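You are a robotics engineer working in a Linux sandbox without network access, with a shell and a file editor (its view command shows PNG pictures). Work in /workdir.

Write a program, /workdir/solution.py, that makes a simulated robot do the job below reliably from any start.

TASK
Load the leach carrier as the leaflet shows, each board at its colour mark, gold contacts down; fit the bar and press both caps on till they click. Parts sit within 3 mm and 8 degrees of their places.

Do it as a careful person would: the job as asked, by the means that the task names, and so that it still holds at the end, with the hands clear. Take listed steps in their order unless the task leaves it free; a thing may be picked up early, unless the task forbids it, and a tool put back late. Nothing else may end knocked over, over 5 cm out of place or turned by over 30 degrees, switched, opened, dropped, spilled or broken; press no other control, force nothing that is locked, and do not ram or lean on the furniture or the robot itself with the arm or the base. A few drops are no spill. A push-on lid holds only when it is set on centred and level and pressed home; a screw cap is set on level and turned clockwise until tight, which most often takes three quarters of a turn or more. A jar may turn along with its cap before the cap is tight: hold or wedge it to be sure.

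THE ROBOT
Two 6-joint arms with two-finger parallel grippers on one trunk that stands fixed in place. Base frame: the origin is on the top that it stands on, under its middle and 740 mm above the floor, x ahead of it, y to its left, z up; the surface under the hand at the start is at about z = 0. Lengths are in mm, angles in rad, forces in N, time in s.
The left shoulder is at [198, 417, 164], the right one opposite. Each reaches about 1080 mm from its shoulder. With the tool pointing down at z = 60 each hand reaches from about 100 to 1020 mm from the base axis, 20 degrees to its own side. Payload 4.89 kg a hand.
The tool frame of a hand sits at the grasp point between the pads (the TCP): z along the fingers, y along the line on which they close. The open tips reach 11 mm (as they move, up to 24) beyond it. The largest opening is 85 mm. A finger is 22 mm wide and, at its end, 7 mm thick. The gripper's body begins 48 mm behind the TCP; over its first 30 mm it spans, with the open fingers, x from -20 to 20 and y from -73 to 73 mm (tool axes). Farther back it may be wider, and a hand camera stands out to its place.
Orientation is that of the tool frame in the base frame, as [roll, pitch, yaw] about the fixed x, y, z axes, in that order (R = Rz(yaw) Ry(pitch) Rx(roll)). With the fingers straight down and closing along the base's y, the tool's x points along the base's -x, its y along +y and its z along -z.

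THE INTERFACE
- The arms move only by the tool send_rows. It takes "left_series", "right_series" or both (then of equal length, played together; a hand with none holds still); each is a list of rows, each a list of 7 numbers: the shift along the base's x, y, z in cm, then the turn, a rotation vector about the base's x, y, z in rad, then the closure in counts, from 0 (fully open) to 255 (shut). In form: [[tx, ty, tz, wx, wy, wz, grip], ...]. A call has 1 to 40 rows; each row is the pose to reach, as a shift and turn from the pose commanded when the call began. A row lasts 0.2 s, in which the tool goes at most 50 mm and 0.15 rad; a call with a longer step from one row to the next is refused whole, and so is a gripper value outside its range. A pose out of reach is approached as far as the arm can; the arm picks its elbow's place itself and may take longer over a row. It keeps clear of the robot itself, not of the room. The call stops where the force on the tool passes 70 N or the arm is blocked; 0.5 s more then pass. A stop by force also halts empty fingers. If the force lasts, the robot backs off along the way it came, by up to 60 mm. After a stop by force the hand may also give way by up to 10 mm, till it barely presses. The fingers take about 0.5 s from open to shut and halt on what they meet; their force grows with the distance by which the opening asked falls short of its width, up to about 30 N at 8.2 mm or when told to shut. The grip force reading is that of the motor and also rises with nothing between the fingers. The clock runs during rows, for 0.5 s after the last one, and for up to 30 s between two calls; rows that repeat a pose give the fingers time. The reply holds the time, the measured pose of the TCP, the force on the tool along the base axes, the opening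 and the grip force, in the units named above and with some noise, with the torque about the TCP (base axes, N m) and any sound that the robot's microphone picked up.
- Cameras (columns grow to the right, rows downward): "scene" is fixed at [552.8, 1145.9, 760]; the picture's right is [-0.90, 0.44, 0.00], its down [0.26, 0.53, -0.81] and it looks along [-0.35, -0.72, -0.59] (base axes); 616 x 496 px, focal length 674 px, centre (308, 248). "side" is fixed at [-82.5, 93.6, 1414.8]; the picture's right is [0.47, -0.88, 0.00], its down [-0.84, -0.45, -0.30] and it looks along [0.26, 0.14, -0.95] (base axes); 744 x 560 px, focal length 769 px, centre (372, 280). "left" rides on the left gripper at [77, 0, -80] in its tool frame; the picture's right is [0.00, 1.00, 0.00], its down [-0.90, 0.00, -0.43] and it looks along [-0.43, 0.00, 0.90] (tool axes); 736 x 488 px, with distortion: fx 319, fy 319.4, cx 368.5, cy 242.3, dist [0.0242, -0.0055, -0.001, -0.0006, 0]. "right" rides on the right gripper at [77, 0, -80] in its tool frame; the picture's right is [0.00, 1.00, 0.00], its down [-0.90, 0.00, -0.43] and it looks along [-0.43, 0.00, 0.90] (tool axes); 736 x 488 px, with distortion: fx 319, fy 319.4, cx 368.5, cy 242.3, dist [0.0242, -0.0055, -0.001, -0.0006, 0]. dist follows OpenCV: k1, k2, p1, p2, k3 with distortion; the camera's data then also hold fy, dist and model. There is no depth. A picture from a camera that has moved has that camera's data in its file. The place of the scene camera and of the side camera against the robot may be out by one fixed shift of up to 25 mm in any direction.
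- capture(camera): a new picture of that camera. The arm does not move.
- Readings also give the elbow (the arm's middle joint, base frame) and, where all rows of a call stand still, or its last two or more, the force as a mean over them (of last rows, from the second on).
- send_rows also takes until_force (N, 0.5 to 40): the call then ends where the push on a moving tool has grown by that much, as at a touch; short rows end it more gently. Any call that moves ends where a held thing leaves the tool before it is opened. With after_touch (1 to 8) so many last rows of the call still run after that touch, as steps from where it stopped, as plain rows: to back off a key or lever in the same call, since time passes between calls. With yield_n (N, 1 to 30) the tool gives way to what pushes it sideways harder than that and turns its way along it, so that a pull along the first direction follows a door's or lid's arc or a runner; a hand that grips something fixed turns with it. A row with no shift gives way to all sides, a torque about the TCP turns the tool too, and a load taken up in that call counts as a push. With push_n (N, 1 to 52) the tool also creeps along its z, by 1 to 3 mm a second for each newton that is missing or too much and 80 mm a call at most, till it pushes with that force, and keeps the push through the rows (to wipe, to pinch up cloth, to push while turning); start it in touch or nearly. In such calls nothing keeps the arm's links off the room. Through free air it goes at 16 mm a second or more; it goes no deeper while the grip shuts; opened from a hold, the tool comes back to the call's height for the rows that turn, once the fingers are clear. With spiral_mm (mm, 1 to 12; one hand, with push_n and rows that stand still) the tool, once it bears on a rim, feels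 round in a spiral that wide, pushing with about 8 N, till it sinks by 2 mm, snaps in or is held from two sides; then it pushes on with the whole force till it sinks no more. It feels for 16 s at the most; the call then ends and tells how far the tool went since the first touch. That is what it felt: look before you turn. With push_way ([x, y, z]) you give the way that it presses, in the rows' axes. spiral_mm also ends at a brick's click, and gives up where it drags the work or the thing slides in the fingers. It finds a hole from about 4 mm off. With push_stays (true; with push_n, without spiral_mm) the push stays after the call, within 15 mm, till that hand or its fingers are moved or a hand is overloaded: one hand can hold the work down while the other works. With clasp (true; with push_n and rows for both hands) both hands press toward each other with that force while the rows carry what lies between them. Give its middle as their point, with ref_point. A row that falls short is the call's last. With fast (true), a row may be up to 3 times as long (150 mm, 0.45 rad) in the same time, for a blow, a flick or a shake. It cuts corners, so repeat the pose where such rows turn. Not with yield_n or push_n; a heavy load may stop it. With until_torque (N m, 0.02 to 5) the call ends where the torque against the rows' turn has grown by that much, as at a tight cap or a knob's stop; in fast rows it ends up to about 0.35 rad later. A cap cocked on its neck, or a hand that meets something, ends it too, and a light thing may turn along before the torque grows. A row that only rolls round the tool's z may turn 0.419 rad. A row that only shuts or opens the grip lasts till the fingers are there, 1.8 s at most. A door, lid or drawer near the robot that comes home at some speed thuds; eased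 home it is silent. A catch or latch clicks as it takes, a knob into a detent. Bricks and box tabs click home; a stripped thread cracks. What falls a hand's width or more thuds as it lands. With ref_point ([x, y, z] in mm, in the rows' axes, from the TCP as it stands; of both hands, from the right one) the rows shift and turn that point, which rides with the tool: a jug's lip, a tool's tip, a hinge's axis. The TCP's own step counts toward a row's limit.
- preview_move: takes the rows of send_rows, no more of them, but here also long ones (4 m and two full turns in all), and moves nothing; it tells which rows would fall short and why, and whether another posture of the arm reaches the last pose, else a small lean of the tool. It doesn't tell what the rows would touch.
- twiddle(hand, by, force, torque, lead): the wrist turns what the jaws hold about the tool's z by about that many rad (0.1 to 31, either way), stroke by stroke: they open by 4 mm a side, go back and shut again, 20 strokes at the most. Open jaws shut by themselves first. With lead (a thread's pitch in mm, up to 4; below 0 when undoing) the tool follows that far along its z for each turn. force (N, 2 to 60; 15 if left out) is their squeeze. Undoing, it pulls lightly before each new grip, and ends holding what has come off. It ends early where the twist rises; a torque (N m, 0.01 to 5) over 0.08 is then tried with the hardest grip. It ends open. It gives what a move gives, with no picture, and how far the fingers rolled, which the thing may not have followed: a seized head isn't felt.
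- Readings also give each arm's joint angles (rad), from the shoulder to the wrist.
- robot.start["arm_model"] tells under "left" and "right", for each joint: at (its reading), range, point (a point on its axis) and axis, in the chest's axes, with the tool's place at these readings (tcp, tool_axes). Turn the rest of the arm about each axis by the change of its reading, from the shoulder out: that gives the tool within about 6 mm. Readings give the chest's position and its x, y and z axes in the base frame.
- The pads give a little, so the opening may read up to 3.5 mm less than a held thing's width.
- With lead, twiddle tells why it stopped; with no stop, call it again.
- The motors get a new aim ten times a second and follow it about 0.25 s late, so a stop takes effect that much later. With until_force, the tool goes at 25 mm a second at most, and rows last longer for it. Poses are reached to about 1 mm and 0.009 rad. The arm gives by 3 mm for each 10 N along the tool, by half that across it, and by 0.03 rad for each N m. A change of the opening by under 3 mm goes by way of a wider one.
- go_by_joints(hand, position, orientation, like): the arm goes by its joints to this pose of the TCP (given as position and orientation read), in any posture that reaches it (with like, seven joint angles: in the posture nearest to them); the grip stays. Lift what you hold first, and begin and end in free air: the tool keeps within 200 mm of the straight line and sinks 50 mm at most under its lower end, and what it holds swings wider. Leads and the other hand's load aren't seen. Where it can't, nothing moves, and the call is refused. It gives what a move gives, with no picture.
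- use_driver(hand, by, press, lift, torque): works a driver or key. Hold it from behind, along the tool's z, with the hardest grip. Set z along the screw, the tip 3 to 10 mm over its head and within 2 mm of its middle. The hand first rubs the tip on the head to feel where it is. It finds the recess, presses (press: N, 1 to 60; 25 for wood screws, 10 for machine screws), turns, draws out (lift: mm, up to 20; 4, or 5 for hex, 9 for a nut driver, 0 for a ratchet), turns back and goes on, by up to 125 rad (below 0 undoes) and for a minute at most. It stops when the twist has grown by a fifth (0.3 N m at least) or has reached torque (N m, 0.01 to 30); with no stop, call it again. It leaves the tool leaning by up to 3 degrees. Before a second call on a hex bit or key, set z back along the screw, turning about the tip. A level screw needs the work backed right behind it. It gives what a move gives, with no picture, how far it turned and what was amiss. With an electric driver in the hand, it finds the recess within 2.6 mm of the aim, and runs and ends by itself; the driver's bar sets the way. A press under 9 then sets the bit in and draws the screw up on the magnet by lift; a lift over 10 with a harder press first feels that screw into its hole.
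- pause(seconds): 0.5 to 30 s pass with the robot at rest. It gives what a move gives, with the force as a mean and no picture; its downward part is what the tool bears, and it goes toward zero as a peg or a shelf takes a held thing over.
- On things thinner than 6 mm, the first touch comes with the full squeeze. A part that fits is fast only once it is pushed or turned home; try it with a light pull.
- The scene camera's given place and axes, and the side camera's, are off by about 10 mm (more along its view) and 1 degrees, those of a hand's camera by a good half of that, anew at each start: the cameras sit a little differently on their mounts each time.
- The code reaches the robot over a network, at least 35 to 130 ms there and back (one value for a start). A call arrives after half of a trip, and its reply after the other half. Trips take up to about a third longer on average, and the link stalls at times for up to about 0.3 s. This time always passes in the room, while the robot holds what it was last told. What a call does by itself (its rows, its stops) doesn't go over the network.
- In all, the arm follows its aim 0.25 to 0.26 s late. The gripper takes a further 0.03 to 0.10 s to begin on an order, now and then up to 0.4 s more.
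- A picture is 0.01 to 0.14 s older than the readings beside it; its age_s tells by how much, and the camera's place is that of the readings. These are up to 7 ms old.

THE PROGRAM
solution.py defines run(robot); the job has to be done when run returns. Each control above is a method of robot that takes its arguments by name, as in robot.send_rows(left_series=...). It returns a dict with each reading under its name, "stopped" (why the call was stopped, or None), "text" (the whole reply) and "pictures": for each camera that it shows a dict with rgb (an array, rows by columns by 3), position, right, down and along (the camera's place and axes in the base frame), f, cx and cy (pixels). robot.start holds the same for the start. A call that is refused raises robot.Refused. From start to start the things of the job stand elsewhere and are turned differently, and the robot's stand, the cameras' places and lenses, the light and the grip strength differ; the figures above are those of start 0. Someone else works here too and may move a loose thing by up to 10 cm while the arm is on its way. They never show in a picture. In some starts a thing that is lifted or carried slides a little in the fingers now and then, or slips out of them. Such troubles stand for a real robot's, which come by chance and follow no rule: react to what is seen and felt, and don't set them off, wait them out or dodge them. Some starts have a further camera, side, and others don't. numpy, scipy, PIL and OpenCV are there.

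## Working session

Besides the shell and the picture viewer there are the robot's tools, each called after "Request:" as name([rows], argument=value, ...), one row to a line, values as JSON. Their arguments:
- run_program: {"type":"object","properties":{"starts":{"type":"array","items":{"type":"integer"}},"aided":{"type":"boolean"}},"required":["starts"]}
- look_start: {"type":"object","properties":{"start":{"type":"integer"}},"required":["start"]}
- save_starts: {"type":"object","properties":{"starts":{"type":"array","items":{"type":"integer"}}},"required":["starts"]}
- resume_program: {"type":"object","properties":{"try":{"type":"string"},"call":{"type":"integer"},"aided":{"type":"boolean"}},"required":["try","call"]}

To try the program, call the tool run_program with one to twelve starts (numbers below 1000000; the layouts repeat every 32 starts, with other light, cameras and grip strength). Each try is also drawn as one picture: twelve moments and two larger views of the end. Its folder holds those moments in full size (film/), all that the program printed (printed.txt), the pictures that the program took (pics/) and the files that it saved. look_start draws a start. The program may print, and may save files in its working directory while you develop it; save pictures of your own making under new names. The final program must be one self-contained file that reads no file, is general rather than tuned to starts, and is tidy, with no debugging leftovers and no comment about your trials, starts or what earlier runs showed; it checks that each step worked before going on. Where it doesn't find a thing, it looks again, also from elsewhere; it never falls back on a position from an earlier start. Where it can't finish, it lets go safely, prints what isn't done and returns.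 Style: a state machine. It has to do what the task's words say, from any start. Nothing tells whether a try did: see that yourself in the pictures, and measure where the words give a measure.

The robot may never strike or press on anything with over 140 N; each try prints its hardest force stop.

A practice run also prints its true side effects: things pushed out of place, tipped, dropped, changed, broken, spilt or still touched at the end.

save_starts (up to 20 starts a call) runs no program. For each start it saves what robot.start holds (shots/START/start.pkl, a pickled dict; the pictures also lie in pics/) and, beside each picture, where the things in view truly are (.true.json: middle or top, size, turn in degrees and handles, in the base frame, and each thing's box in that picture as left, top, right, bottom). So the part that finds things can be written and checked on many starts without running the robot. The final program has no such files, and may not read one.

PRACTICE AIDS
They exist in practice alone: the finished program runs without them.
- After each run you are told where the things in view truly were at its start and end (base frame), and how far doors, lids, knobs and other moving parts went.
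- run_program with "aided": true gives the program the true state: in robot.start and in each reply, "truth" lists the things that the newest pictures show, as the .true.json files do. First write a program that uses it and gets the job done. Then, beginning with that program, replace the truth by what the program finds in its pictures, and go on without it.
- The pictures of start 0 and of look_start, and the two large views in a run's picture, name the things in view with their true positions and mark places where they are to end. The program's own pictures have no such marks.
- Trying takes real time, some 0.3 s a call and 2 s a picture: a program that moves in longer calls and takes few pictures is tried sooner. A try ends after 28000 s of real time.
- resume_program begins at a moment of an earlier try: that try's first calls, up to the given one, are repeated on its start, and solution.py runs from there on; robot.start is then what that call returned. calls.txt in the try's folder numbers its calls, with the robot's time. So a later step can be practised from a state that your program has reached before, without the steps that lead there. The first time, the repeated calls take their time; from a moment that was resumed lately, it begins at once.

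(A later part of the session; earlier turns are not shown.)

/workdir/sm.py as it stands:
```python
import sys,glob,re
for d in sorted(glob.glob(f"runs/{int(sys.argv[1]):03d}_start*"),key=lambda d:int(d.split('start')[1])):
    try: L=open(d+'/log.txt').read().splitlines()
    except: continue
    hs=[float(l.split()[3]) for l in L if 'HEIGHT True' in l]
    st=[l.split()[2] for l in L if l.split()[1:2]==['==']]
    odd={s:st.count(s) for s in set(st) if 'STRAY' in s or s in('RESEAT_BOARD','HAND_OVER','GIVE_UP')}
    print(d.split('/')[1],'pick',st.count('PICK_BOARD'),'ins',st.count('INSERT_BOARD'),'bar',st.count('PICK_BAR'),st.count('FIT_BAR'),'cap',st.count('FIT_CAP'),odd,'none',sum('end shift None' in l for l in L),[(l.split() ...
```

Request:
run_program(starts=[64,68,71,77,16,17,18,19,20,21,22,23])

```text
start 64: the program ran to its end; ended at 770 s after 528 calls; force stops 0; side effects: none; picture: runs/033_start64/film.png
truly, at the start (base frame, mm): leach carrier middle [199.0, 185.0, 29.0], turned -162.0 degrees; green desktop board middle [285.0, 467.0, 23.0], turned 1.0 degrees; green desktop board middle [286.0, 379.0, 23.0], turned 1.0 degrees; green desktop board middle [311.0, 7.0, 23.0], turned 1.0 degrees; yellow divider middle [285.0, 401.0, 23.0], turned 1.0 degrees; blue laptop board middle [249.0, 445.0, 23.0], turned 1.0 degrees; blue laptop board middle [321.0, 446.0, 23.0], turned 1.0 degrees; blue laptop board middle [275.0, 28.0, 23.0], turned 1.0 degrees; blue laptop board middle [347.0, 30.0, 23.0], turned 1.0 degrees; blue laptop board middle [277.0, -60.0, 23.0], turned 1.0 degrees; blue laptop board middle [349.0, -58.0, 23.0], turned 1.0 degrees; yellow divider middle [312.0, -15.0, 23.0], turned 1.0 degrees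; red desktop board middle [285.0, 489.0, 23.0], turned 1.0 degrees; red desktop board middle [285.0, 423.0, 23.0], turned 1.0 degrees; red desktop board middle [312.0, -37.0, 23.0], turned 1.0 degrees; grey clamp bar middle [398.0, 241.0, 24.0], turned -88.0 degrees
truly, at the end (base frame, mm): leach carrier middle [199.0, 186.0, 29.0], turned -162.0 degrees; green desktop board middle [294.0, 216.0, 23.0], turned -72.0 degrees; green desktop board middle [274.0, 211.0, 23.0], turned 108.0 degrees; green desktop board middle [255.0, 205.0, 23.0], turned -72.0 degrees; yellow divider middle [236.0, 198.0, 23.0], turned 108.0 degrees; blue laptop board middle [207.0, 226.0, 23.0], turned -72.0 degrees; blue laptop board middle [191.0, 145.0, 23.0], turned -72.0 degrees; blue laptop board middle [229.0, 158.0, 23.0], turned -72.0 degrees; blue laptop board middle [210.0, 151.0, 23.0], turned -72.0 degrees; blue laptop board middle [168.0, 214.0, 23.0], turned -72.0 degrees; blue laptop board middle [187.0, 220.0, 23.0], turned -72.0 degrees; yellow divider middle [160.0, 174.0, 23.0], turned -72.0 degrees; red desktop board middle [123.0, 160.0, 23.0], turned -72.0 degrees; red desktop board middle [142.0, 167.0, 23.0], turned 108.0 degrees; red desktop board middle [104.0, 154.0, 23.0], turned -72.0 degrees; grey clamp bar middle [199.0, 186.0, 63.0], turned 18.0 degrees
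The carrier is loaded and closed.
calls 528 pics 72 real 531

start 68: the program ran to its end; ended at 892 s after 605 calls; force stops 0; side effects: none; picture: runs/033_start68/film.png
truly, at the start (base frame, mm): leach carrier middle [340.0, 139.0, 29.0], turned 88.0 degrees; green desktop board middle [385.0, 424.0, 23.0], turned -5.0 degrees; green desktop board middle [377.0, 337.0, 23.0], turned -5.0 degrees; green desktop board middle [344.0, -96.0, 23.0], turned 2.0 degrees; yellow divider middle [379.0, 359.0, 23.0], turned -5.0 degrees; blue laptop board middle [347.0, 405.0, 23.0], turned -5.0 degrees; blue laptop board middle [419.0, 399.0, 23.0], turned -5.0 degrees; blue laptop board middle [308.0, -75.0, 23.0], turned 2.0 degrees; blue laptop board middle [380.0, -73.0, 23.0], turned 2.0 degrees; blue laptop board middle [310.0, -163.0, 23.0], turned 2.0 degrees; blue laptop board middle [382.0, -161.0, 23.0], turned 2.0 degrees; yellow divider middle [345.0, -118.0, 23.0], turned 2.0 degrees; red desktop board middle [386.0, 446.0, 23.0], turned -5.0 degrees; red desktop board middle [381.0, 381.0, 23.0], turned -5.0 degrees; red desktop board middle [345.0, -140.0, 23.0], turned 2.0 degrees; grey clamp bar middle [471.0, 136.0, 24.0], turned -93.0 degrees
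truly, at the end (base frame, mm): leach carrier middle [339.0, 139.0, 29.0], turned 88.0 degrees; green desktop board middle [336.0, 59.0, 23.0], turned 178.0 degrees; green desktop board middle [336.0, 79.0, 23.0], turned 178.0 degrees; green desktop board middle [336.0, 39.0, 23.0], turned 178.0 degrees; yellow divider middle [340.0, 178.0, 23.0], turned -2.0 degrees; blue laptop board middle [375.0, 158.0, 23.0], turned 178.0 degrees; blue laptop board middle [302.0, 121.0, 23.0], turned 178.0 degrees; blue laptop board middle [304.0, 160.0, 23.0], turned 178.0 degrees; blue laptop board middle [374.0, 138.0, 23.0], turned 178.0 degrees; blue laptop board middle [302.0, 140.0, 23.0], turned 178.0 degrees; blue laptop board middle [375.0, 118.0, 23.0], turned 178.0 degrees; yellow divider middle [337.0, 99.0, 23.0], turned 178.0 degrees; red desktop board middle [342.0, 219.0, 23.0], turned 178.0 degrees; red desktop board middle [340.0, 199.0, 23.0], turned 178.0 degrees; red desktop board middle [342.0, 239.0, 23.0], turned 178.0 degrees; grey clamp bar middle [340.0, 139.0, 63.0], turned -92.0 degrees
PICK_BOARD: a part slipped out of the fingers
PICK_BOARD: a part slipped out of the fingers
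The carrier is loaded and closed.
calls 605 pics 82 real 590

start 71: the program ran to its end; ended at 702 s after 520 calls; force stops 0; side effects: none; picture: runs/033_start71/film.png
truly, at the start (base frame, mm): leach carrier middle [252.0, 116.0, 29.0], turned -64.0 degrees; green desktop board middle [363.0, 439.0, 23.0], turned 4.0 degrees; green desktop board middle [369.0, 352.0, 23.0], turned 4.0 degrees; green desktop board middle [357.0, -125.0, 23.0], turned 20.0 degrees; yellow divider middle [368.0, 373.0, 23.0], turned 4.0 degrees; blue laptop board middle [329.0, 415.0, 23.0], turned 4.0 degrees; blue laptop board middle [401.0, 420.0, 23.0], turned 4.0 degrees; blue laptop board middle [315.0, -116.0, 23.0], turned 20.0 degrees; blue laptop board middle [383.0, -92.0, 23.0], turned 20.0 degrees; blue laptop board middle [345.0, -199.0, 23.0], turned 20.0 degrees; blue laptop board middle [413.0, -175.0, 23.0], turned 20.0 degrees; yellow divider middle [364.0, -146.0, 23.0], turned 20.0 degrees; red desktop board middle [362.0, 461.0, 23.0], turned 4.0 degrees; red desktop board middle [366.0, 395.0, 23.0], turned 4.0 degrees; red desktop board middle [372.0, -166.0, 23.0], turned 20.0 degrees; grey clamp bar middle [437.0, 166.0, 24.0], turned -86.0 degrees
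truly, at the end (base frame, mm): leach carrier middle [252.0, 116.0, 29.0], turned -63.0 degrees; green desktop board middle [216.0, 187.0, 23.0], turned 27.0 degrees; green desktop board middle [225.0, 169.0, 23.0], turned 27.0 degrees; green desktop board middle [208.0, 206.0, 23.0], turned 27.0 degrees; yellow divider middle [234.0, 153.0, 23.0], turned 27.0 degrees; blue laptop board middle [285.0, 132.0, 23.0], turned 27.0 degrees; blue laptop board middle [276.0, 151.0, 23.0], turned 27.0 degrees; blue laptop board middle [220.0, 99.0, 23.0], turned 27.0 degrees; blue laptop board middle [294.0, 114.0, 23.0], turned 27.0 degrees; blue laptop board middle [229.0, 82.0, 23.0], turned 27.0 degrees; blue laptop board middle [212.0, 118.0, 23.0], turned 27.0 degrees; yellow divider middle [271.0, 80.0, 23.0], turned 27.0 degrees; red desktop board middle [280.0, 62.0, 23.0], turned 27.0 degrees; red desktop board middle [288.0, 44.0, 23.0], turned 27.0 degrees; red desktop board middle [298.0, 27.0, 23.0], turned 27.0 degrees; grey clamp bar middle [253.0, 116.0, 63.0], turned -63.0 degrees
PICK_CAP: the fingers missed a part
The carrier is loaded and closed.
calls 520 pics 70 real 486

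start 77: the program ran to its end; ended at 713 s after 527 calls; force stops 0; side effects: none; picture: runs/033_start77/film.png
truly, at the start (base frame, mm): leach carrier middle [227.0, 79.0, 29.0], turned -166.0 degrees; green desktop board middle [326.0, 387.0, 23.0], turned -26.0 degrees; green desktop board middle [288.0, 309.0, 23.0], turned -26.0 degrees; green desktop board middle [321.0, -116.0, 23.0], turned 1.0 degrees; yellow divider middle [297.0, 328.0, 23.0], turned -26.0 degrees; blue laptop board middle [284.0, 384.0, 23.0], turned -26.0 degrees; blue laptop board middle [349.0, 352.0, 23.0], turned -26.0 degrees; blue laptop board middle [284.0, -95.0, 23.0], turned 1.0 degrees; blue laptop board middle [356.0, -94.0, 23.0], turned 1.0 degrees; blue laptop board middle [286.0, -183.0, 23.0], turned 1.0 degrees; blue laptop board middle [358.0, -182.0, 23.0], turned 1.0 degrees; yellow divider middle [321.0, -138.0, 23.0], turned 1.0 degrees; red desktop board middle [336.0, 407.0, 23.0], turned -26.0 degrees; red desktop board middle [307.0, 348.0, 23.0], turned -26.0 degrees; red desktop board middle [322.0, -160.0, 23.0], turned 1.0 degrees; grey clamp bar middle [453.0, 105.0, 24.0], turned -93.0 degrees
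truly, at the end (base frame, mm): leach carrier middle [227.0, 79.0, 29.0], turned -166.0 degrees; green desktop board middle [284.0, 93.0, 23.0], turned -76.0 degrees; green desktop board middle [305.0, 99.0, 23.0], turned -76.0 degrees; green desktop board middle [324.0, 103.0, 23.0], turned -76.0 degrees; yellow divider middle [188.0, 69.0, 23.0], turned 104.0 degrees; blue laptop board middle [237.0, 119.0, 23.0], turned -76.0 degrees; blue laptop board middle [215.0, 39.0, 23.0], turned -76.0 degrees; blue laptop board middle [255.0, 48.0, 23.0], turned -76.0 degrees; blue laptop board middle [236.0, 44.0, 23.0], turned -76.0 degrees; blue laptop board middle [218.0, 113.0, 23.0], turned -75.0 degrees; blue laptop board middle [199.0, 110.0, 23.0], turned -76.0 degrees; yellow divider middle [266.0, 89.0, 23.0], turned -76.0 degrees; red desktop board middle [151.0, 59.0, 23.0], turned -76.0 degrees; red desktop board middle [169.0, 64.0, 23.0], turned -76.0 degrees; red desktop board middle [130.0, 54.0, 23.0], turned -76.0 degrees; grey clamp bar middle [227.0, 79.0, 63.0], turned 14.0 degrees
PICK_BOARD: a part slipped out of the fingers
The carrier is loaded and closed.
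calls 527 pics 73 real 488

start 16: the program ran to its end; ended at 696 s after 495 calls; force stops 0; side effects: none; picture: runs/033_start16/film.png
truly, at the start (base frame, mm): leach carrier middle [225.0, 114.0, 29.0], turned -78.0 degrees; green desktop board middle [349.0, 430.0, 23.0], turned 3.0 degrees; green desktop board middle [353.0, 342.0, 23.0], turned 3.0 degrees; green desktop board middle [323.0, -130.0, 23.0], turned 0.0 degrees; yellow divider middle [352.0, 364.0, 23.0], turned 3.0 degrees; blue laptop board middle [314.0, 406.0, 23.0], turned 3.0 degrees; blue laptop board middle [386.0, 410.0, 23.0], turned 3.0 degrees; blue laptop board middle [287.0, -108.0, 23.0], turned 0.0 degrees; blue laptop board middle [359.0, -108.0, 23.0], turned 0.0 degrees; blue laptop board middle [287.0, -196.0, 23.0], turned 0.0 degrees; blue laptop board middle [359.0, -196.0, 23.0], turned 0.0 degrees; yellow divider middle [323.0, -152.0, 23.0], turned 0.0 degrees; red desktop board middle [348.0, 452.0, 23.0], turned 3.0 degrees; red desktop board middle [351.0, 386.0, 23.0], turned 3.0 degrees; red desktop board middle [323.0, -174.0, 23.0], turned 0.0 degrees; grey clamp bar middle [426.0, 124.0, 24.0], turned -87.0 degrees
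truly, at the end (base frame, mm): leach carrier middle [225.0, 112.0, 29.0], turned -78.0 degrees; green desktop board middle [208.0, 191.0, 23.0], turned 12.0 degrees; green desktop board middle [213.0, 171.0, 23.0], turned 12.0 degrees; green desktop board middle [206.0, 211.0, 23.0], turned 12.0 degrees; yellow divider middle [217.0, 153.0, 23.0], turned 12.0 degrees; blue laptop board middle [261.0, 121.0, 23.0], turned 12.0 degrees; blue laptop board middle [256.0, 139.0, 23.0], turned 12.0 degrees; blue laptop board middle [186.0, 125.0, 23.0], turned 12.0 degrees; blue laptop board middle [265.0, 100.0, 23.0], turned 12.0 degrees; blue laptop board middle [194.0, 86.0, 23.0], turned 12.0 degrees; blue laptop board middle [189.0, 106.0, 23.0], turned 12.0 degrees; yellow divider middle [233.0, 74.0, 23.0], turned 12.0 degrees; red desktop board middle [238.0, 55.0, 23.0], turned 12.0 degrees; red desktop board middle [241.0, 34.0, 23.0], turned 12.0 degrees; red desktop board middle [246.0, 15.0, 23.0], turned 12.0 degrees; grey clamp bar middle [226.0, 113.0, 63.0], turned -78.0 degrees
The carrier is loaded and closed.
calls 495 pics 66 real 474

start 17: the program ran to its end; ended at 852 s after 586 calls; force stops 0; side effects: none; picture: runs/033_start17/film.png
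truly, at the start (base frame, mm): leach carrier middle [326.0, 129.0, 29.0], turned 96.0 degrees; green desktop board middle [319.0, 402.0, 23.0], turned 3.0 degrees; green desktop board middle [324.0, 314.0, 23.0], turned 3.0 degrees; green desktop board middle [441.0, -116.0, 23.0], turned -27.0 degrees; yellow divider middle [322.0, 336.0, 23.0], turned 3.0 degrees; blue laptop board middle [284.0, 378.0, 23.0], turned 3.0 degrees; blue laptop board middle [356.0, 382.0, 23.0], turned 3.0 degrees; blue laptop board middle [419.0, -80.0, 23.0], turned -27.0 degrees; blue laptop board middle [483.0, -113.0, 23.0], turned -27.0 degrees; blue laptop board middle [379.0, -158.0, 23.0], turned -27.0 degrees; blue laptop board middle [443.0, -191.0, 23.0], turned -27.0 degrees; yellow divider middle [431.0, -136.0, 23.0], turned -27.0 degrees; red desktop board middle [318.0, 424.0, 23.0], turned 3.0 degrees; red desktop board middle [321.0, 358.0, 23.0], turned 3.0 degrees; red desktop board middle [421.0, -155.0, 23.0], turned -27.0 degrees; grey clamp bar middle [451.0, 145.0, 24.0], turned -90.0 degrees
truly, at the end (base frame, mm): leach carrier middle [325.0, 129.0, 29.0], turned 96.0 degrees; green desktop board middle [334.0, 49.0, 23.0], turned -174.0 degrees; green desktop board middle [331.0, 70.0, 23.0], turned -174.0 degrees; green desktop board middle [335.0, 30.0, 23.0], turned -174.0 degrees; yellow divider middle [321.0, 169.0, 23.0], turned 6.0 degrees; blue laptop board middle [364.0, 112.0, 23.0], turned -174.0 degrees; blue laptop board middle [291.0, 105.0, 23.0], turned -174.0 degrees; blue laptop board middle [359.0, 153.0, 23.0], turned -174.0 degrees; blue laptop board middle [287.0, 145.0, 23.0], turned -174.0 degrees; blue laptop board middle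 [361.0, 133.0, 23.0], turned -174.0 degrees; blue laptop board middle [289.0, 125.0, 23.0], turned -174.0 degrees; yellow divider middle [329.0, 88.0, 23.0], turned 6.0 degrees; red desktop board middle [320.0, 188.0, 23.0], turned -174.0 degrees; red desktop board middle [318.0, 208.0, 23.0], turned -174.0 degrees; red desktop board middle [315.0, 229.0, 23.0], turned -174.0 degrees; grey clamp bar middle [325.0, 130.0, 63.0], turned -84.0 degrees
PICK_BOARD: a part slipped out of the fingers
PICK_BAR: the fingers met something on their way to a part
The carrier is loaded and closed.
calls 586 pics 79 real 586

start 18: the program ran to its end; ended at 878 s after 628 calls; force stops 0; side effects: none; picture: runs/033_start18/film.png
truly, at the start (base frame, mm): leach carrier middle [343.0, 181.0, 29.0], turned -93.0 degrees; green desktop board middle [305.0, 484.0, 23.0], turned -12.0 degrees; green desktop board middle [287.0, 398.0, 23.0], turned -12.0 degrees; green desktop board middle [282.0, -66.0, 23.0], turned -5.0 degrees; yellow divider middle [292.0, 419.0, 23.0], turned -12.0 degrees; blue laptop board middle [265.0, 469.0, 23.0], turned -12.0 degrees; blue laptop board middle [336.0, 455.0, 23.0], turned -12.0 degrees; blue laptop board middle [248.0, -41.0, 23.0], turned -5.0 degrees; blue laptop board middle [319.0, -47.0, 23.0], turned -5.0 degrees; blue laptop board middle [240.0, -129.0, 23.0], turned -5.0 degrees; blue laptop board middle [312.0, -135.0, 23.0], turned -5.0 degrees; yellow divider middle [280.0, -88.0, 23.0], turned -5.0 degrees; red desktop board middle [310.0, 505.0, 23.0], turned -12.0 degrees; red desktop board middle [296.0, 441.0, 23.0], turned -12.0 degrees; red desktop board middle [278.0, -110.0, 23.0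], turned -5.0 degrees; grey clamp bar middle [472.0, 246.0, 24.0], turned -93.0 degrees
truly, at the end (base frame, mm): leach carrier middle [343.0, 180.0, 29.0], turned -92.0 degrees; green desktop board middle [346.0, 259.0, 23.0], turned -2.0 degrees; green desktop board middle [345.0, 240.0, 23.0], turned -2.0 degrees; green desktop board middle [346.0, 280.0, 23.0], turned -2.0 degrees; yellow divider middle [345.0, 220.0, 23.0], turned -2.0 degrees; blue laptop board middle [308.0, 201.0, 23.0], turned -2.0 degrees; blue laptop board middle [380.0, 198.0, 23.0], turned -2.0 degrees; blue laptop board middle [379.0, 159.0, 23.0], turned -2.0 degrees; blue laptop board middle [378.0, 178.0, 23.0], turned -2.0 degrees; blue laptop board middle [306.0, 162.0, 23.0], turned -2.0 degrees; blue laptop board middle [308.0, 181.0, 23.0], turned -2.0 degrees; yellow divider middle [341.0, 140.0, 23.0], turned -2.0 degrees; red desktop board middle [341.0, 120.0, 23.0], turned -2.0 degrees; red desktop board middle [339.0, 81.0, 23.0], turned -2.0 degrees; red desktop board middle [339.0, 100.0, 23.0], turned -2.0 degrees; grey clamp bar middle [342.0, 180.0, 63.0], turned -92.0 degrees
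PICK_BOARD: a part slipped out of the fingers
PICK_BOARD: a part slipped out of the fingers
PICK_BOARD: the fingers met something on their way to a part
INSERT_BOARD: a part slipped out of the fingers
The carrier is loaded and closed.
calls 628 pics 87 real 603

start 19: the program ran to its end; ended at 903 s after 610 calls; force stops 0; side effects: none; picture: runs/033_start19/film.png
truly, at the start (base frame, mm): leach carrier middle [250.0, 133.0, 29.0], turned -152.0 degrees; green desktop board middle [338.0, 411.0, 23.0], turned 12.0 degrees; green desktop board middle [357.0, 326.0, 23.0], turned 12.0 degrees; green desktop board middle [338.0, -133.0, 23.0], turned -24.0 degrees; yellow divider middle [353.0, 347.0, 23.0], turned 12.0 degrees; blue laptop board middle [308.0, 382.0, 23.0], turned 12.0 degrees; blue laptop board middle [378.0, 398.0, 23.0], turned 12.0 degrees; blue laptop board middle [315.0, -98.0, 23.0], turned -24.0 degrees; blue laptop board middle [380.0, -128.0, 23.0], turned -24.0 degrees; blue laptop board middle [279.0, -179.0, 23.0], turned -24.0 degrees; blue laptop board middle [344.0, -208.0, 23.0], turned -24.0 degrees; yellow divider middle [329.0, -153.0, 23.0], turned -24.0 degrees; red desktop board middle [334.0, 433.0, 23.0], turned 12.0 degrees; red desktop board middle [348.0, 368.0, 23.0], turned 12.0 degrees; red desktop board middle [321.0, -173.0, 23.0], turned -24.0 degrees; grey clamp bar middle [478.0, 45.0, 24.0], turned -93.0 degrees
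truly, at the end (base frame, mm): leach carrier middle [250.0, 134.0, 29.0], turned -152.0 degrees; green desktop board middle [303.0, 163.0, 23.0], turned -62.0 degrees; green desktop board middle [321.0, 171.0, 23.0], turned -62.0 degrees; green desktop board middle [339.0, 181.0, 23.0], turned -62.0 degrees; yellow divider middle [214.0, 115.0, 23.0], turned -62.0 degrees; blue laptop board middle [267.0, 102.0, 23.0], turned -62.0 degrees; blue laptop board middle [249.0, 94.0, 23.0], turned -62.0 degrees; blue laptop board middle [284.0, 112.0, 23.0], turned -62.0 degrees; blue laptop board middle [214.0, 157.0, 23.0], turned -62.0 degrees; blue laptop board middle [250.0, 176.0, 23.0], turned -62.0 degrees; blue laptop board middle [233.0, 167.0, 23.0], turned -62.0 degrees; yellow divider middle [285.0, 152.0, 23.0], turned 118.0 degrees; red desktop board middle [197.0, 107.0, 23.0], turned -62.0 degrees; red desktop board middle [179.0, 97.0, 23.0], turned -62.0 degrees; red desktop board middle [161.0, 88.0, 23.0], turned -62.0 degrees; grey clamp bar middle [250.0, 135.0, 63.0], turned 28.0 degrees
INSERT_BOARD: a part slipped out of the fingers
The carrier is loaded and closed.
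calls 610 pics 86 real 616

start 20: the program ran to its end; ended at 945 s after 634 calls; force stops 0; side effects: none; picture: runs/033_start20/film.png
truly, at the start (base frame, mm): leach carrier middle [174.0, 121.0, 29.0], turned -92.0 degrees; green desktop board middle [312.0, 424.0, 23.0], turned 8.0 degrees; green desktop board middle [324.0, 336.0, 23.0], turned 8.0 degrees; green desktop board middle [414.0, -109.0, 23.0], turned 16.0 degrees; yellow divider middle [321.0, 358.0, 23.0], turned 8.0 degrees; blue laptop board middle [280.0, 397.0, 23.0], turned 8.0 degrees; blue laptop board middle [351.0, 407.0, 23.0], turned 8.0 degrees; blue laptop board middle [374.0, -97.0, 23.0], turned 16.0 degrees; blue laptop board middle [443.0, -78.0, 23.0], turned 16.0 degrees; blue laptop board middle [397.0, -182.0, 23.0], turned 16.0 degrees; blue laptop board middle [467.0, -163.0, 23.0], turned 16.0 degrees; yellow divider middle [420.0, -130.0, 23.0], turned 16.0 degrees; red desktop board middle [309.0, 445.0, 23.0], turned 8.0 degrees; red desktop board middle [318.0, 380.0, 23.0], turned 8.0 degrees; red desktop board middle [426.0, -151.0, 23.0], turned 16.0 degrees; grey clamp bar middle [438.0, 198.0, 24.0], turned -91.0 degrees
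truly, at the end (base frame, mm): leach carrier middle [175.0, 121.0, 29.0], turned -92.0 degrees; green desktop board middle [177.0, 202.0, 23.0], turned -2.0 degrees; green desktop board middle [177.0, 181.0, 23.0], turned -2.0 degrees; green desktop board middle [179.0, 221.0, 23.0], turned -2.0 degrees; yellow divider middle [174.0, 82.0, 23.0], turned 178.0 degrees; blue laptop board middle [139.0, 142.0, 23.0], turned -2.0 degrees; blue laptop board middle [211.0, 100.0, 23.0], turned -2.0 degrees; blue laptop board middle [139.0, 122.0, 23.0], turned -2.0 degrees; blue laptop board middle [212.0, 120.0, 23.0], turned -2.0 degrees; blue laptop board middle [138.0, 102.0, 23.0], turned -2.0 degrees; blue laptop board middle [212.0, 140.0, 23.0], turned -2.0 degrees; yellow divider middle [175.0, 161.0, 23.0], turned -2.0 degrees; red desktop board middle [172.0, 62.0, 23.0], turned -2.0 degrees; red desktop board middle [172.0, 41.0, 23.0], turned -2.0 degrees; red desktop board middle [425.0, -150.0, 27.0], turned 17.0 degrees; grey clamp bar middle [438.0, 198.0, 24.0], turned -91.0 degrees
Not done: 1 red board(s), the bar, a cap, a cap
calls 634 pics 85 real 666

start 21: the program ran to its end; ended at 922 s after 646 calls; force stops 0; side effects: none; picture: runs/033_start21/film.png
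truly, at the start (base frame, mm): leach carrier middle [291.0, 137.0, 29.0], turned -88.0 degrees; green desktop board middle [351.0, 438.0, 23.0], turned 0.0 degrees; green desktop board middle [351.0, 350.0, 23.0], turned 0.0 degrees; green desktop board middle [275.0, -128.0, 23.0], turned 20.0 degrees; yellow divider middle [351.0, 372.0, 23.0], turned 0.0 degrees; blue laptop board middle [315.0, 416.0, 23.0], turned 0.0 degrees; blue laptop board middle [387.0, 416.0, 23.0], turned 0.0 degrees; blue laptop board middle [234.0, -119.0, 23.0], turned 20.0 degrees; blue laptop board middle [302.0, -95.0, 23.0], turned 20.0 degrees; blue laptop board middle [264.0, -202.0, 23.0], turned 20.0 degrees; blue laptop board middle [332.0, -178.0, 23.0], turned 20.0 degrees; yellow divider middle [283.0, -149.0, 23.0], turned 20.0 degrees; red desktop board middle [351.0, 460.0, 23.0], turned 0.0 degrees; red desktop board middle [351.0, 394.0, 23.0], turned 0.0 degrees; red desktop board middle [290.0, -169.0, 23.0], turned 20.0 degrees; grey clamp bar middle [449.0, 169.0, 24.0], turned 76.0 degrees
truly, at the end (base frame, mm): leach carrier middle [291.0, 136.0, 29.0], turned -88.0 degrees; green desktop board middle [286.0, 216.0, 23.0], turned 2.0 degrees; green desktop board middle [288.0, 196.0, 23.0], turned 2.0 degrees; green desktop board middle [287.0, 236.0, 23.0], turned 2.0 degrees; yellow divider middle [289.0, 175.0, 23.0], turned 2.0 degrees; blue laptop board middle [253.0, 154.0, 23.0], turned 2.0 degrees; blue laptop board middle [327.0, 117.0, 23.0], turned 2.0 degrees; blue laptop board middle [254.0, 134.0, 23.0], turned 2.0 degrees; blue laptop board middle [326.0, 157.0, 23.0], turned 2.0 degrees; blue laptop board middle [255.0, 114.0, 23.0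], turned 2.0 degrees; blue laptop board middle [327.0, 137.0, 23.0], turned 3.0 degrees; yellow divider middle [292.0, 95.0, 23.0], turned 2.0 degrees; red desktop board middle [293.0, 75.0, 23.0], turned 2.0 degrees; red desktop board middle [295.0, 57.0, 23.0], turned 2.0 degrees; red desktop board middle [294.0, 36.0, 23.0], turned 2.0 degrees; grey clamp bar middle [290.0, 136.0, 63.0], turned 92.0 degrees
PICK_BOARD: a part slipped out of the fingers
PICK_BOARD: a part slipped out of the fingers
The carrier is loaded and closed.
calls 646 pics 93 real 620

start 22: the program ran to its end; ended at 739 s after 524 calls; force stops 0; side effects: none; picture: runs/033_start22/film.png
truly, at the start (base frame, mm): leach carrier middle [267.0, 64.0, 29.0], turned -2.0 degrees; green desktop board middle [359.0, 396.0, 23.0], turned 10.0 degrees; green desktop board middle [374.0, 309.0, 23.0], turned 10.0 degrees; green desktop board middle [366.0, -105.0, 23.0], turned -11.0 degrees; yellow divider middle [370.0, 331.0, 23.0], turned 10.0 degrees; blue laptop board middle [327.0, 368.0, 23.0], turned 10.0 degrees; blue laptop board middle [398.0, 381.0, 23.0], turned 10.0 degrees; blue laptop board middle [335.0, -77.0, 23.0], turned -11.0 degrees; blue laptop board middle [405.0, -90.0, 23.0], turned -11.0 degrees; blue laptop board middle [318.0, -163.0, 23.0], turned -11.0 degrees; blue laptop board middle [389.0, -177.0, 23.0], turned -11.0 degrees; yellow divider middle [362.0, -127.0, 23.0], turned -11.0 degrees; red desktop board middle [355.0, 417.0, 23.0], turned 10.0 degrees; red desktop board middle [366.0, 352.0, 23.0], turned 10.0 degrees; red desktop board middle [358.0, -148.0, 23.0], turned -11.0 degrees; grey clamp bar middle [459.0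, 112.0, 24.0], turned -92.0 degrees
truly, at the end (base frame, mm): leach carrier middle [267.0, 64.0, 29.0], turned -2.0 degrees; green desktop board middle [206.0, 66.0, 23.0], turned 88.0 degrees; green desktop board middle [187.0, 68.0, 23.0], turned 88.0 degrees; green desktop board middle [167.0, 68.0, 23.0], turned 88.0 degrees; yellow divider middle [307.0, 63.0, 23.0], turned 88.0 degrees; blue laptop board middle [268.0, 101.0, 23.0], turned 88.0 degrees; blue laptop board middle [288.0, 99.0, 23.0], turned 88.0 degrees; blue laptop board middle [285.0, 28.0, 23.0], turned 88.0 degrees; blue laptop board middle [248.0, 101.0, 23.0], turned 88.0 degrees; blue laptop board middle [245.0, 28.0, 23.0], turned 88.0 degrees; blue laptop board middle [266.0, 27.0, 23.0], turned 88.0 degrees; yellow divider middle [227.0, 65.0, 23.0], turned -92.0 degrees; red desktop board middle [347.0, 60.0, 23.0], turned 88.0 degrees; red desktop board middle [327.0, 62.0, 23.0], turned 88.0 degrees; red desktop board middle [367.0, 60.0, 23.0], turned 88.0 degrees; grey clamp bar middle [266.0, 65.0, 63.0], turned -2.0 degrees
The carrier is loaded and closed.
calls 524 pics 71 real 500

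start 23: the program ran to its end; ended at 986 s after 744 calls; force stops 0; side effects: none; picture: runs/033_start23/film.png
truly, at the start (base frame, mm): leach carrier middle [228.0, 108.0, 29.0], turned -81.0 degrees; green desktop board middle [335.0, 404.0, 23.0], turned -3.0 degrees; green desktop board middle [331.0, 316.0, 23.0], turned -3.0 degrees; green desktop board middle [379.0, -135.0, 23.0], turned -25.0 degrees; yellow divider middle [332.0, 338.0, 23.0], turned -3.0 degrees; blue laptop board middle [298.0, 383.0, 23.0], turned -3.0 degrees; blue laptop board middle [370.0, 380.0, 23.0], turned -3.0 degrees; blue laptop board middle [355.0, -100.0, 23.0], turned -25.0 degrees; blue laptop board middle [420.0, -130.0, 23.0], turned -25.0 degrees; blue laptop board middle [318.0, -179.0, 23.0], turned -25.0 degrees; blue laptop board middle [383.0, -210.0, 23.0], turned -25.0 degrees; yellow divider middle [369.0, -155.0, 23.0], turned -25.0 degrees; red desktop board middle [336.0, 426.0, 23.0], turned -3.0 degrees; red desktop board middle [333.0, 360.0, 23.0], turned -3.0 degrees; red desktop board middle [360.0, -175.0, 23.0], turned -25.0 degrees; grey clamp bar middle [416.0, 121.0, 24.0], turned 83.0 degrees
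truly, at the end (base frame, mm): leach carrier middle [228.0, 107.0, 29.0], turned -81.0 degrees; green desktop board middle [215.0, 186.0, 23.0], turned 9.0 degrees; green desktop board middle [219.0, 167.0, 23.0], turned 9.0 degrees; green desktop board middle [213.0, 206.0, 23.0], turned 9.0 degrees; yellow divider middle [235.0, 67.0, 23.0], turned -171.0 degrees; blue laptop board middle [264.0, 113.0, 23.0], turned 9.0 degrees; blue laptop board middle [260.0, 132.0, 23.0], turned 9.0 degrees; blue laptop board middle [189.0, 121.0, 23.0], turned 9.0 degrees; blue laptop board middle [267.0, 93.0, 23.0], turned 9.0 degrees; blue laptop board middle [195.0, 82.0, 23.0], turned 9.0 degrees; blue laptop board middle [193.0, 101.0, 23.0], turned 9.0 degrees; yellow divider middle [222.0, 146.0, 23.0], turned -171.0 degrees; red desktop board middle [244.0, 9.0, 23.0], turned 9.0 degrees; red desktop board middle [240.0, 29.0, 23.0], turned 9.0 degrees; red desktop board middle [237.0, 48.0, 23.0], turned 9.0 degrees; grey clamp bar middle [227.0, 107.0, 63.0], turned 99.0 degrees
PICK_BOARD: a part slipped out of the fingers
INSERT_BOARD: a part slipped out of the fingers
LIFT_STRAY: a part slipped out of the fingers
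PICK_CAP: the right arm fell short
The carrier is loaded and closed.
calls 744 pics 93 real 656
```

```bash
cd /workdir && python3 sm.py 33; cat lg.py; python3 lg.py 33:20 | tail -60
```

```text
033_start16 pick 14 ins 14 bar 1 1 cap 2 {'RESEAT_BOARD': 1} none 0 []
033_start17 pick 14 ins 14 bar 2 1 cap 2 {'HAND_OVER': 1, 'FIND_STRAY': 1, 'LIFT_STRAY': 1, 'RESEAT_BOARD': 3} none 0 [('447.3', "PICK_BOARD Dropped('a part slipped out of the fingers')"), ('728.7', "PICK_BAR Trouble('the fingers met something on their way to ")]
033_start18 pick 17 ins 15 bar 1 1 cap 2 {'HAND_OVER': 1, 'FIND_STRAY': 4, 'LIFT_STRAY': 1, 'DRAG_STRAY': 1} none 2 [('213.4', "PICK_BOARD Dropped('a part slipped out of the fingers')"), ('280.6', "PICK_BOARD Dropped('a part slipped out of the fingers')"), ('544.4', "PICK_BOARD Trouble('the fingers met something on their way t"), ('643.9', "INSERT_BOARD Dropped('a part slipped out of the fingers')")]
033_start19 pick 14 ins 15 bar 1 1 cap 2 {'HAND_OVER': 1, 'FIND_STRAY': 4, 'LIFT_STRAY': 1, 'RESEAT_BOARD': 2, 'DRAG_STRAY': 1, 'RIGHT_STRAY': 1} none 0 [('514.0', "INSERT_BOARD Dropped('a part slipped out of the fingers')")]
033_start20 pick 14 ins 26 bar 0 0 cap 0 {'RESEAT_BOARD': 10} none 0 []
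033_start21 pick 16 ins 14 bar 1 1 cap 2 {'HAND_OVER': 2, 'FIND_STRAY': 5, 'LIFT_STRAY': 2, 'DRAG_STRAY': 3} none 0 [('276.8', "PICK_BOARD Dropped('a part slipped out of the fingers')"), ('491.0', "PICK_BOARD Dropped('a part slipped out of the fingers')")]
033_start22 pick 14 ins 14 bar 1 1 cap 2 {} none 0 []
033_start23 pick 16 ins 15 bar 1 1 cap 2 {'HAND_OVER': 1, 'FIND_STRAY': 4, 'LIFT_STRAY': 2, 'RESEAT_BOARD': 4, 'DRAG_STRAY': 1} none 1 [('143.3', "PICK_BOARD Dropped('a part slipped out of the fingers')"), ('589.4', "INSERT_BOARD Dropped('a part slipped out of the fingers')"), ('676.3', "LIFT_STRAY Dropped('a part slipped out of the fingers')"), ('888.2', "PICK_CAP Trouble('the right arm fell short')")]
033_start64 pick 15 ins 14 bar 1 1 cap 2 {} none 1 []
033_start68 pick 17 ins 14 bar 1 1 cap 2 {'RESEAT_BOARD': 3, 'FIND_STRAY': 2, 'PINCH_STRAY': 2} none 0 [('213.2', "PICK_BOARD Dropped('a part slipped out of the fingers')"), ('331.9', "PICK_BOARD Dropped('a part slipped out of the fingers')")]
033_start71 pick 14 ins 14 bar 1 1 cap 2 {'RESEAT_BOARD': 2} none 1 [('657.6', "PICK_CAP Trouble('the fingers missed a part')")]
033_start77 pick 15 ins 14 bar 1 1 cap 2 {'RESEAT_BOARD': 1, 'FIND_STRAY': 1} none 0 [('405.1', "PICK_BOARD Dropped('a part slipped out of the fingers')")]
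import sys,re,glob
r=sys.argv[1].split(':'); d=glob.glob(f"runs/{int(r[0]):03d}_start{r[1]}")[0]
L=open(d+'/log.txt').read().splitlines()
if len(sys.argv)>3:
    for l in L:
        try: t=float(l.split()[0])
        except: continue
        if float(sys.argv[2])<=t<=float(sys.argv[3]):
            l=re.sub(r'\s+',' ',l).replace('stopped in row','STOP').replace('the force on the tool changed by as much as was as','force')
            print(l[:170])
else:
    t0=float(sys.argv[2]) if len(sys.argv)>2 else 0; out=''; last=None
    for l in L:
        w=l.split()
        try: t=float(w[0])
        except: continue
        if t<t0: continue
        l=re.sub(r'\s+',' ',' '.join(w[1:]))
        if w[1]=='==':
            if w[2] in('CHOOSE_BOARD','SURVEY','CALIBRATE','READ_RACKS'): continue
            out+=f"\n{t:.0f} #{w[-1]} {w[2]}"
        elif w[1] in('T','stray','DRAG','TROUBLE','HEIGHT','EMULATE','HANDOVER','gold','LOWERED','CAP','end','TURN','lying'): out+=' | '+l[:95]
        elif w[2:3]==['PIC']: out+=' p'+w[3]
    print(out)
259 #175 PICK_BOARD p26
270 #182 INSERT_BOARD p27 | end shift -5.5 p28 | end shift -5.5 p29
287 #197 CHECK_BOARD | HEIGHT True 5.28 0.5
292 #200 RESEAT_BOARD | HEIGHT True 3.88 1.5
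308 #209 CHECK_BOARD | HEIGHT True -0.33 -0.8
315 #215 PICK_BOARD p30
326 #223 INSERT_BOARD p31 | end shift -4.2 p32 | end shift -4.1 p33
339 #236 CHECK_BOARD | HEIGHT True 4.17 0.6
344 #239 RESEAT_BOARD | HEIGHT True 2.53 0.3
358 #247 CHECK_BOARD | HEIGHT True -0.22 0.1
366 #253 PICK_BOARD p34
381 #262 INSERT_BOARD p35 | end shift 6.6 p36 | end shift 6.7 p37
396 #276 CHECK_BOARD | HEIGHT True 4.36 -0.4
401 #279 RESEAT_BOARD | HEIGHT True 2.66 -0.9
417 #288 CHECK_BOARD | HEIGHT True -0.5 -0.1
424 #294 PICK_BOARD p38
437 #301 INSERT_BOARD p39 | end shift -4.5 p40 | end shift -4.6 p41
450 #314 CHECK_BOARD | HEIGHT True 4.4 -0.1
454 #317 RESEAT_BOARD | HEIGHT True 2.3 -0.1
469 #325 CHECK_BOARD | HEIGHT True -0.3 0.1
476 #331 PICK_BOARD p42
487 #338 INSERT_BOARD p43 | end shift -4.6 p44 | end shift -4.6 p45
505 #354 CHECK_BOARD | HEIGHT True 4.38 0.7
510 #357 RESEAT_BOARD | HEIGHT True 2.35 0.1
524 #365 CHECK_BOARD | HEIGHT True -0.12 0.5
531 #371 PICK_BOARD p46
541 #378 INSERT_BOARD p47 | end shift -5.1 p48 | end shift -5.1 p49
557 #393 CHECK_BOARD | HEIGHT True 5.65 -0.2
562 #396 RESEAT_BOARD | HEIGHT True 3.05 -0.3
578 #405 CHECK_BOARD | HEIGHT True -0.35 0.3
586 #411 PICK_BOARD p50
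597 #419 INSERT_BOARD p51 | end shift -5.6 p52 | end shift -5.6 p53
612 #433 CHECK_BOARD | HEIGHT True 5.48 0.4
617 #436 RESEAT_BOARD | HEIGHT True 6.12 -0.6
631 #444 CHECK_BOARD | HEIGHT True -0.32 0.3
638 #450 PICK_BOARD p54
653 #458 INSERT_BOARD p55 | end shift 3.2 p56
666 #469 CHECK_BOARD | HEIGHT True 2.57 0.3
671 #472 RESEAT_BOARD | HEIGHT True 4.12 0.6
685 #480 CHECK_BOARD | HEIGHT True -0.19 -1.2
694 #487 PICK_BOARD p57
705 #495 INSERT_BOARD p58 | end shift 3.2 p59
717 #505 CHECK_BOARD | HEIGHT True 3.88 0.3
722 #508 RESEAT_BOARD | HEIGHT True 2.08 0.2
737 #516 CHECK_BOARD | HEIGHT True -0.2 -0.2
750 #525 PICK_BOARD p60
762 #532 INSERT_BOARD p61 p62
772 #539 INSERT_BOARD p63 p64
786 #547 INSERT_BOARD p65 p66
800 #555 INSERT_BOARD p67 p68
814 #563 INSERT_BOARD p69 p70
828 #571 INSERT_BOARD p71 p72
842 #579 INSERT_BOARD p73 p74
857 #587 INSERT_BOARD p75 p76
871 #595 INSERT_BOARD p77 p78
885 #603 INSERT_BOARD p79 p80
899 #611 INSERT_BOARD p81 p82
913 #619 INSERT_BOARD p83 p84
927 #627 INSERT_BOARD
940 #632 WITHDRAW
```

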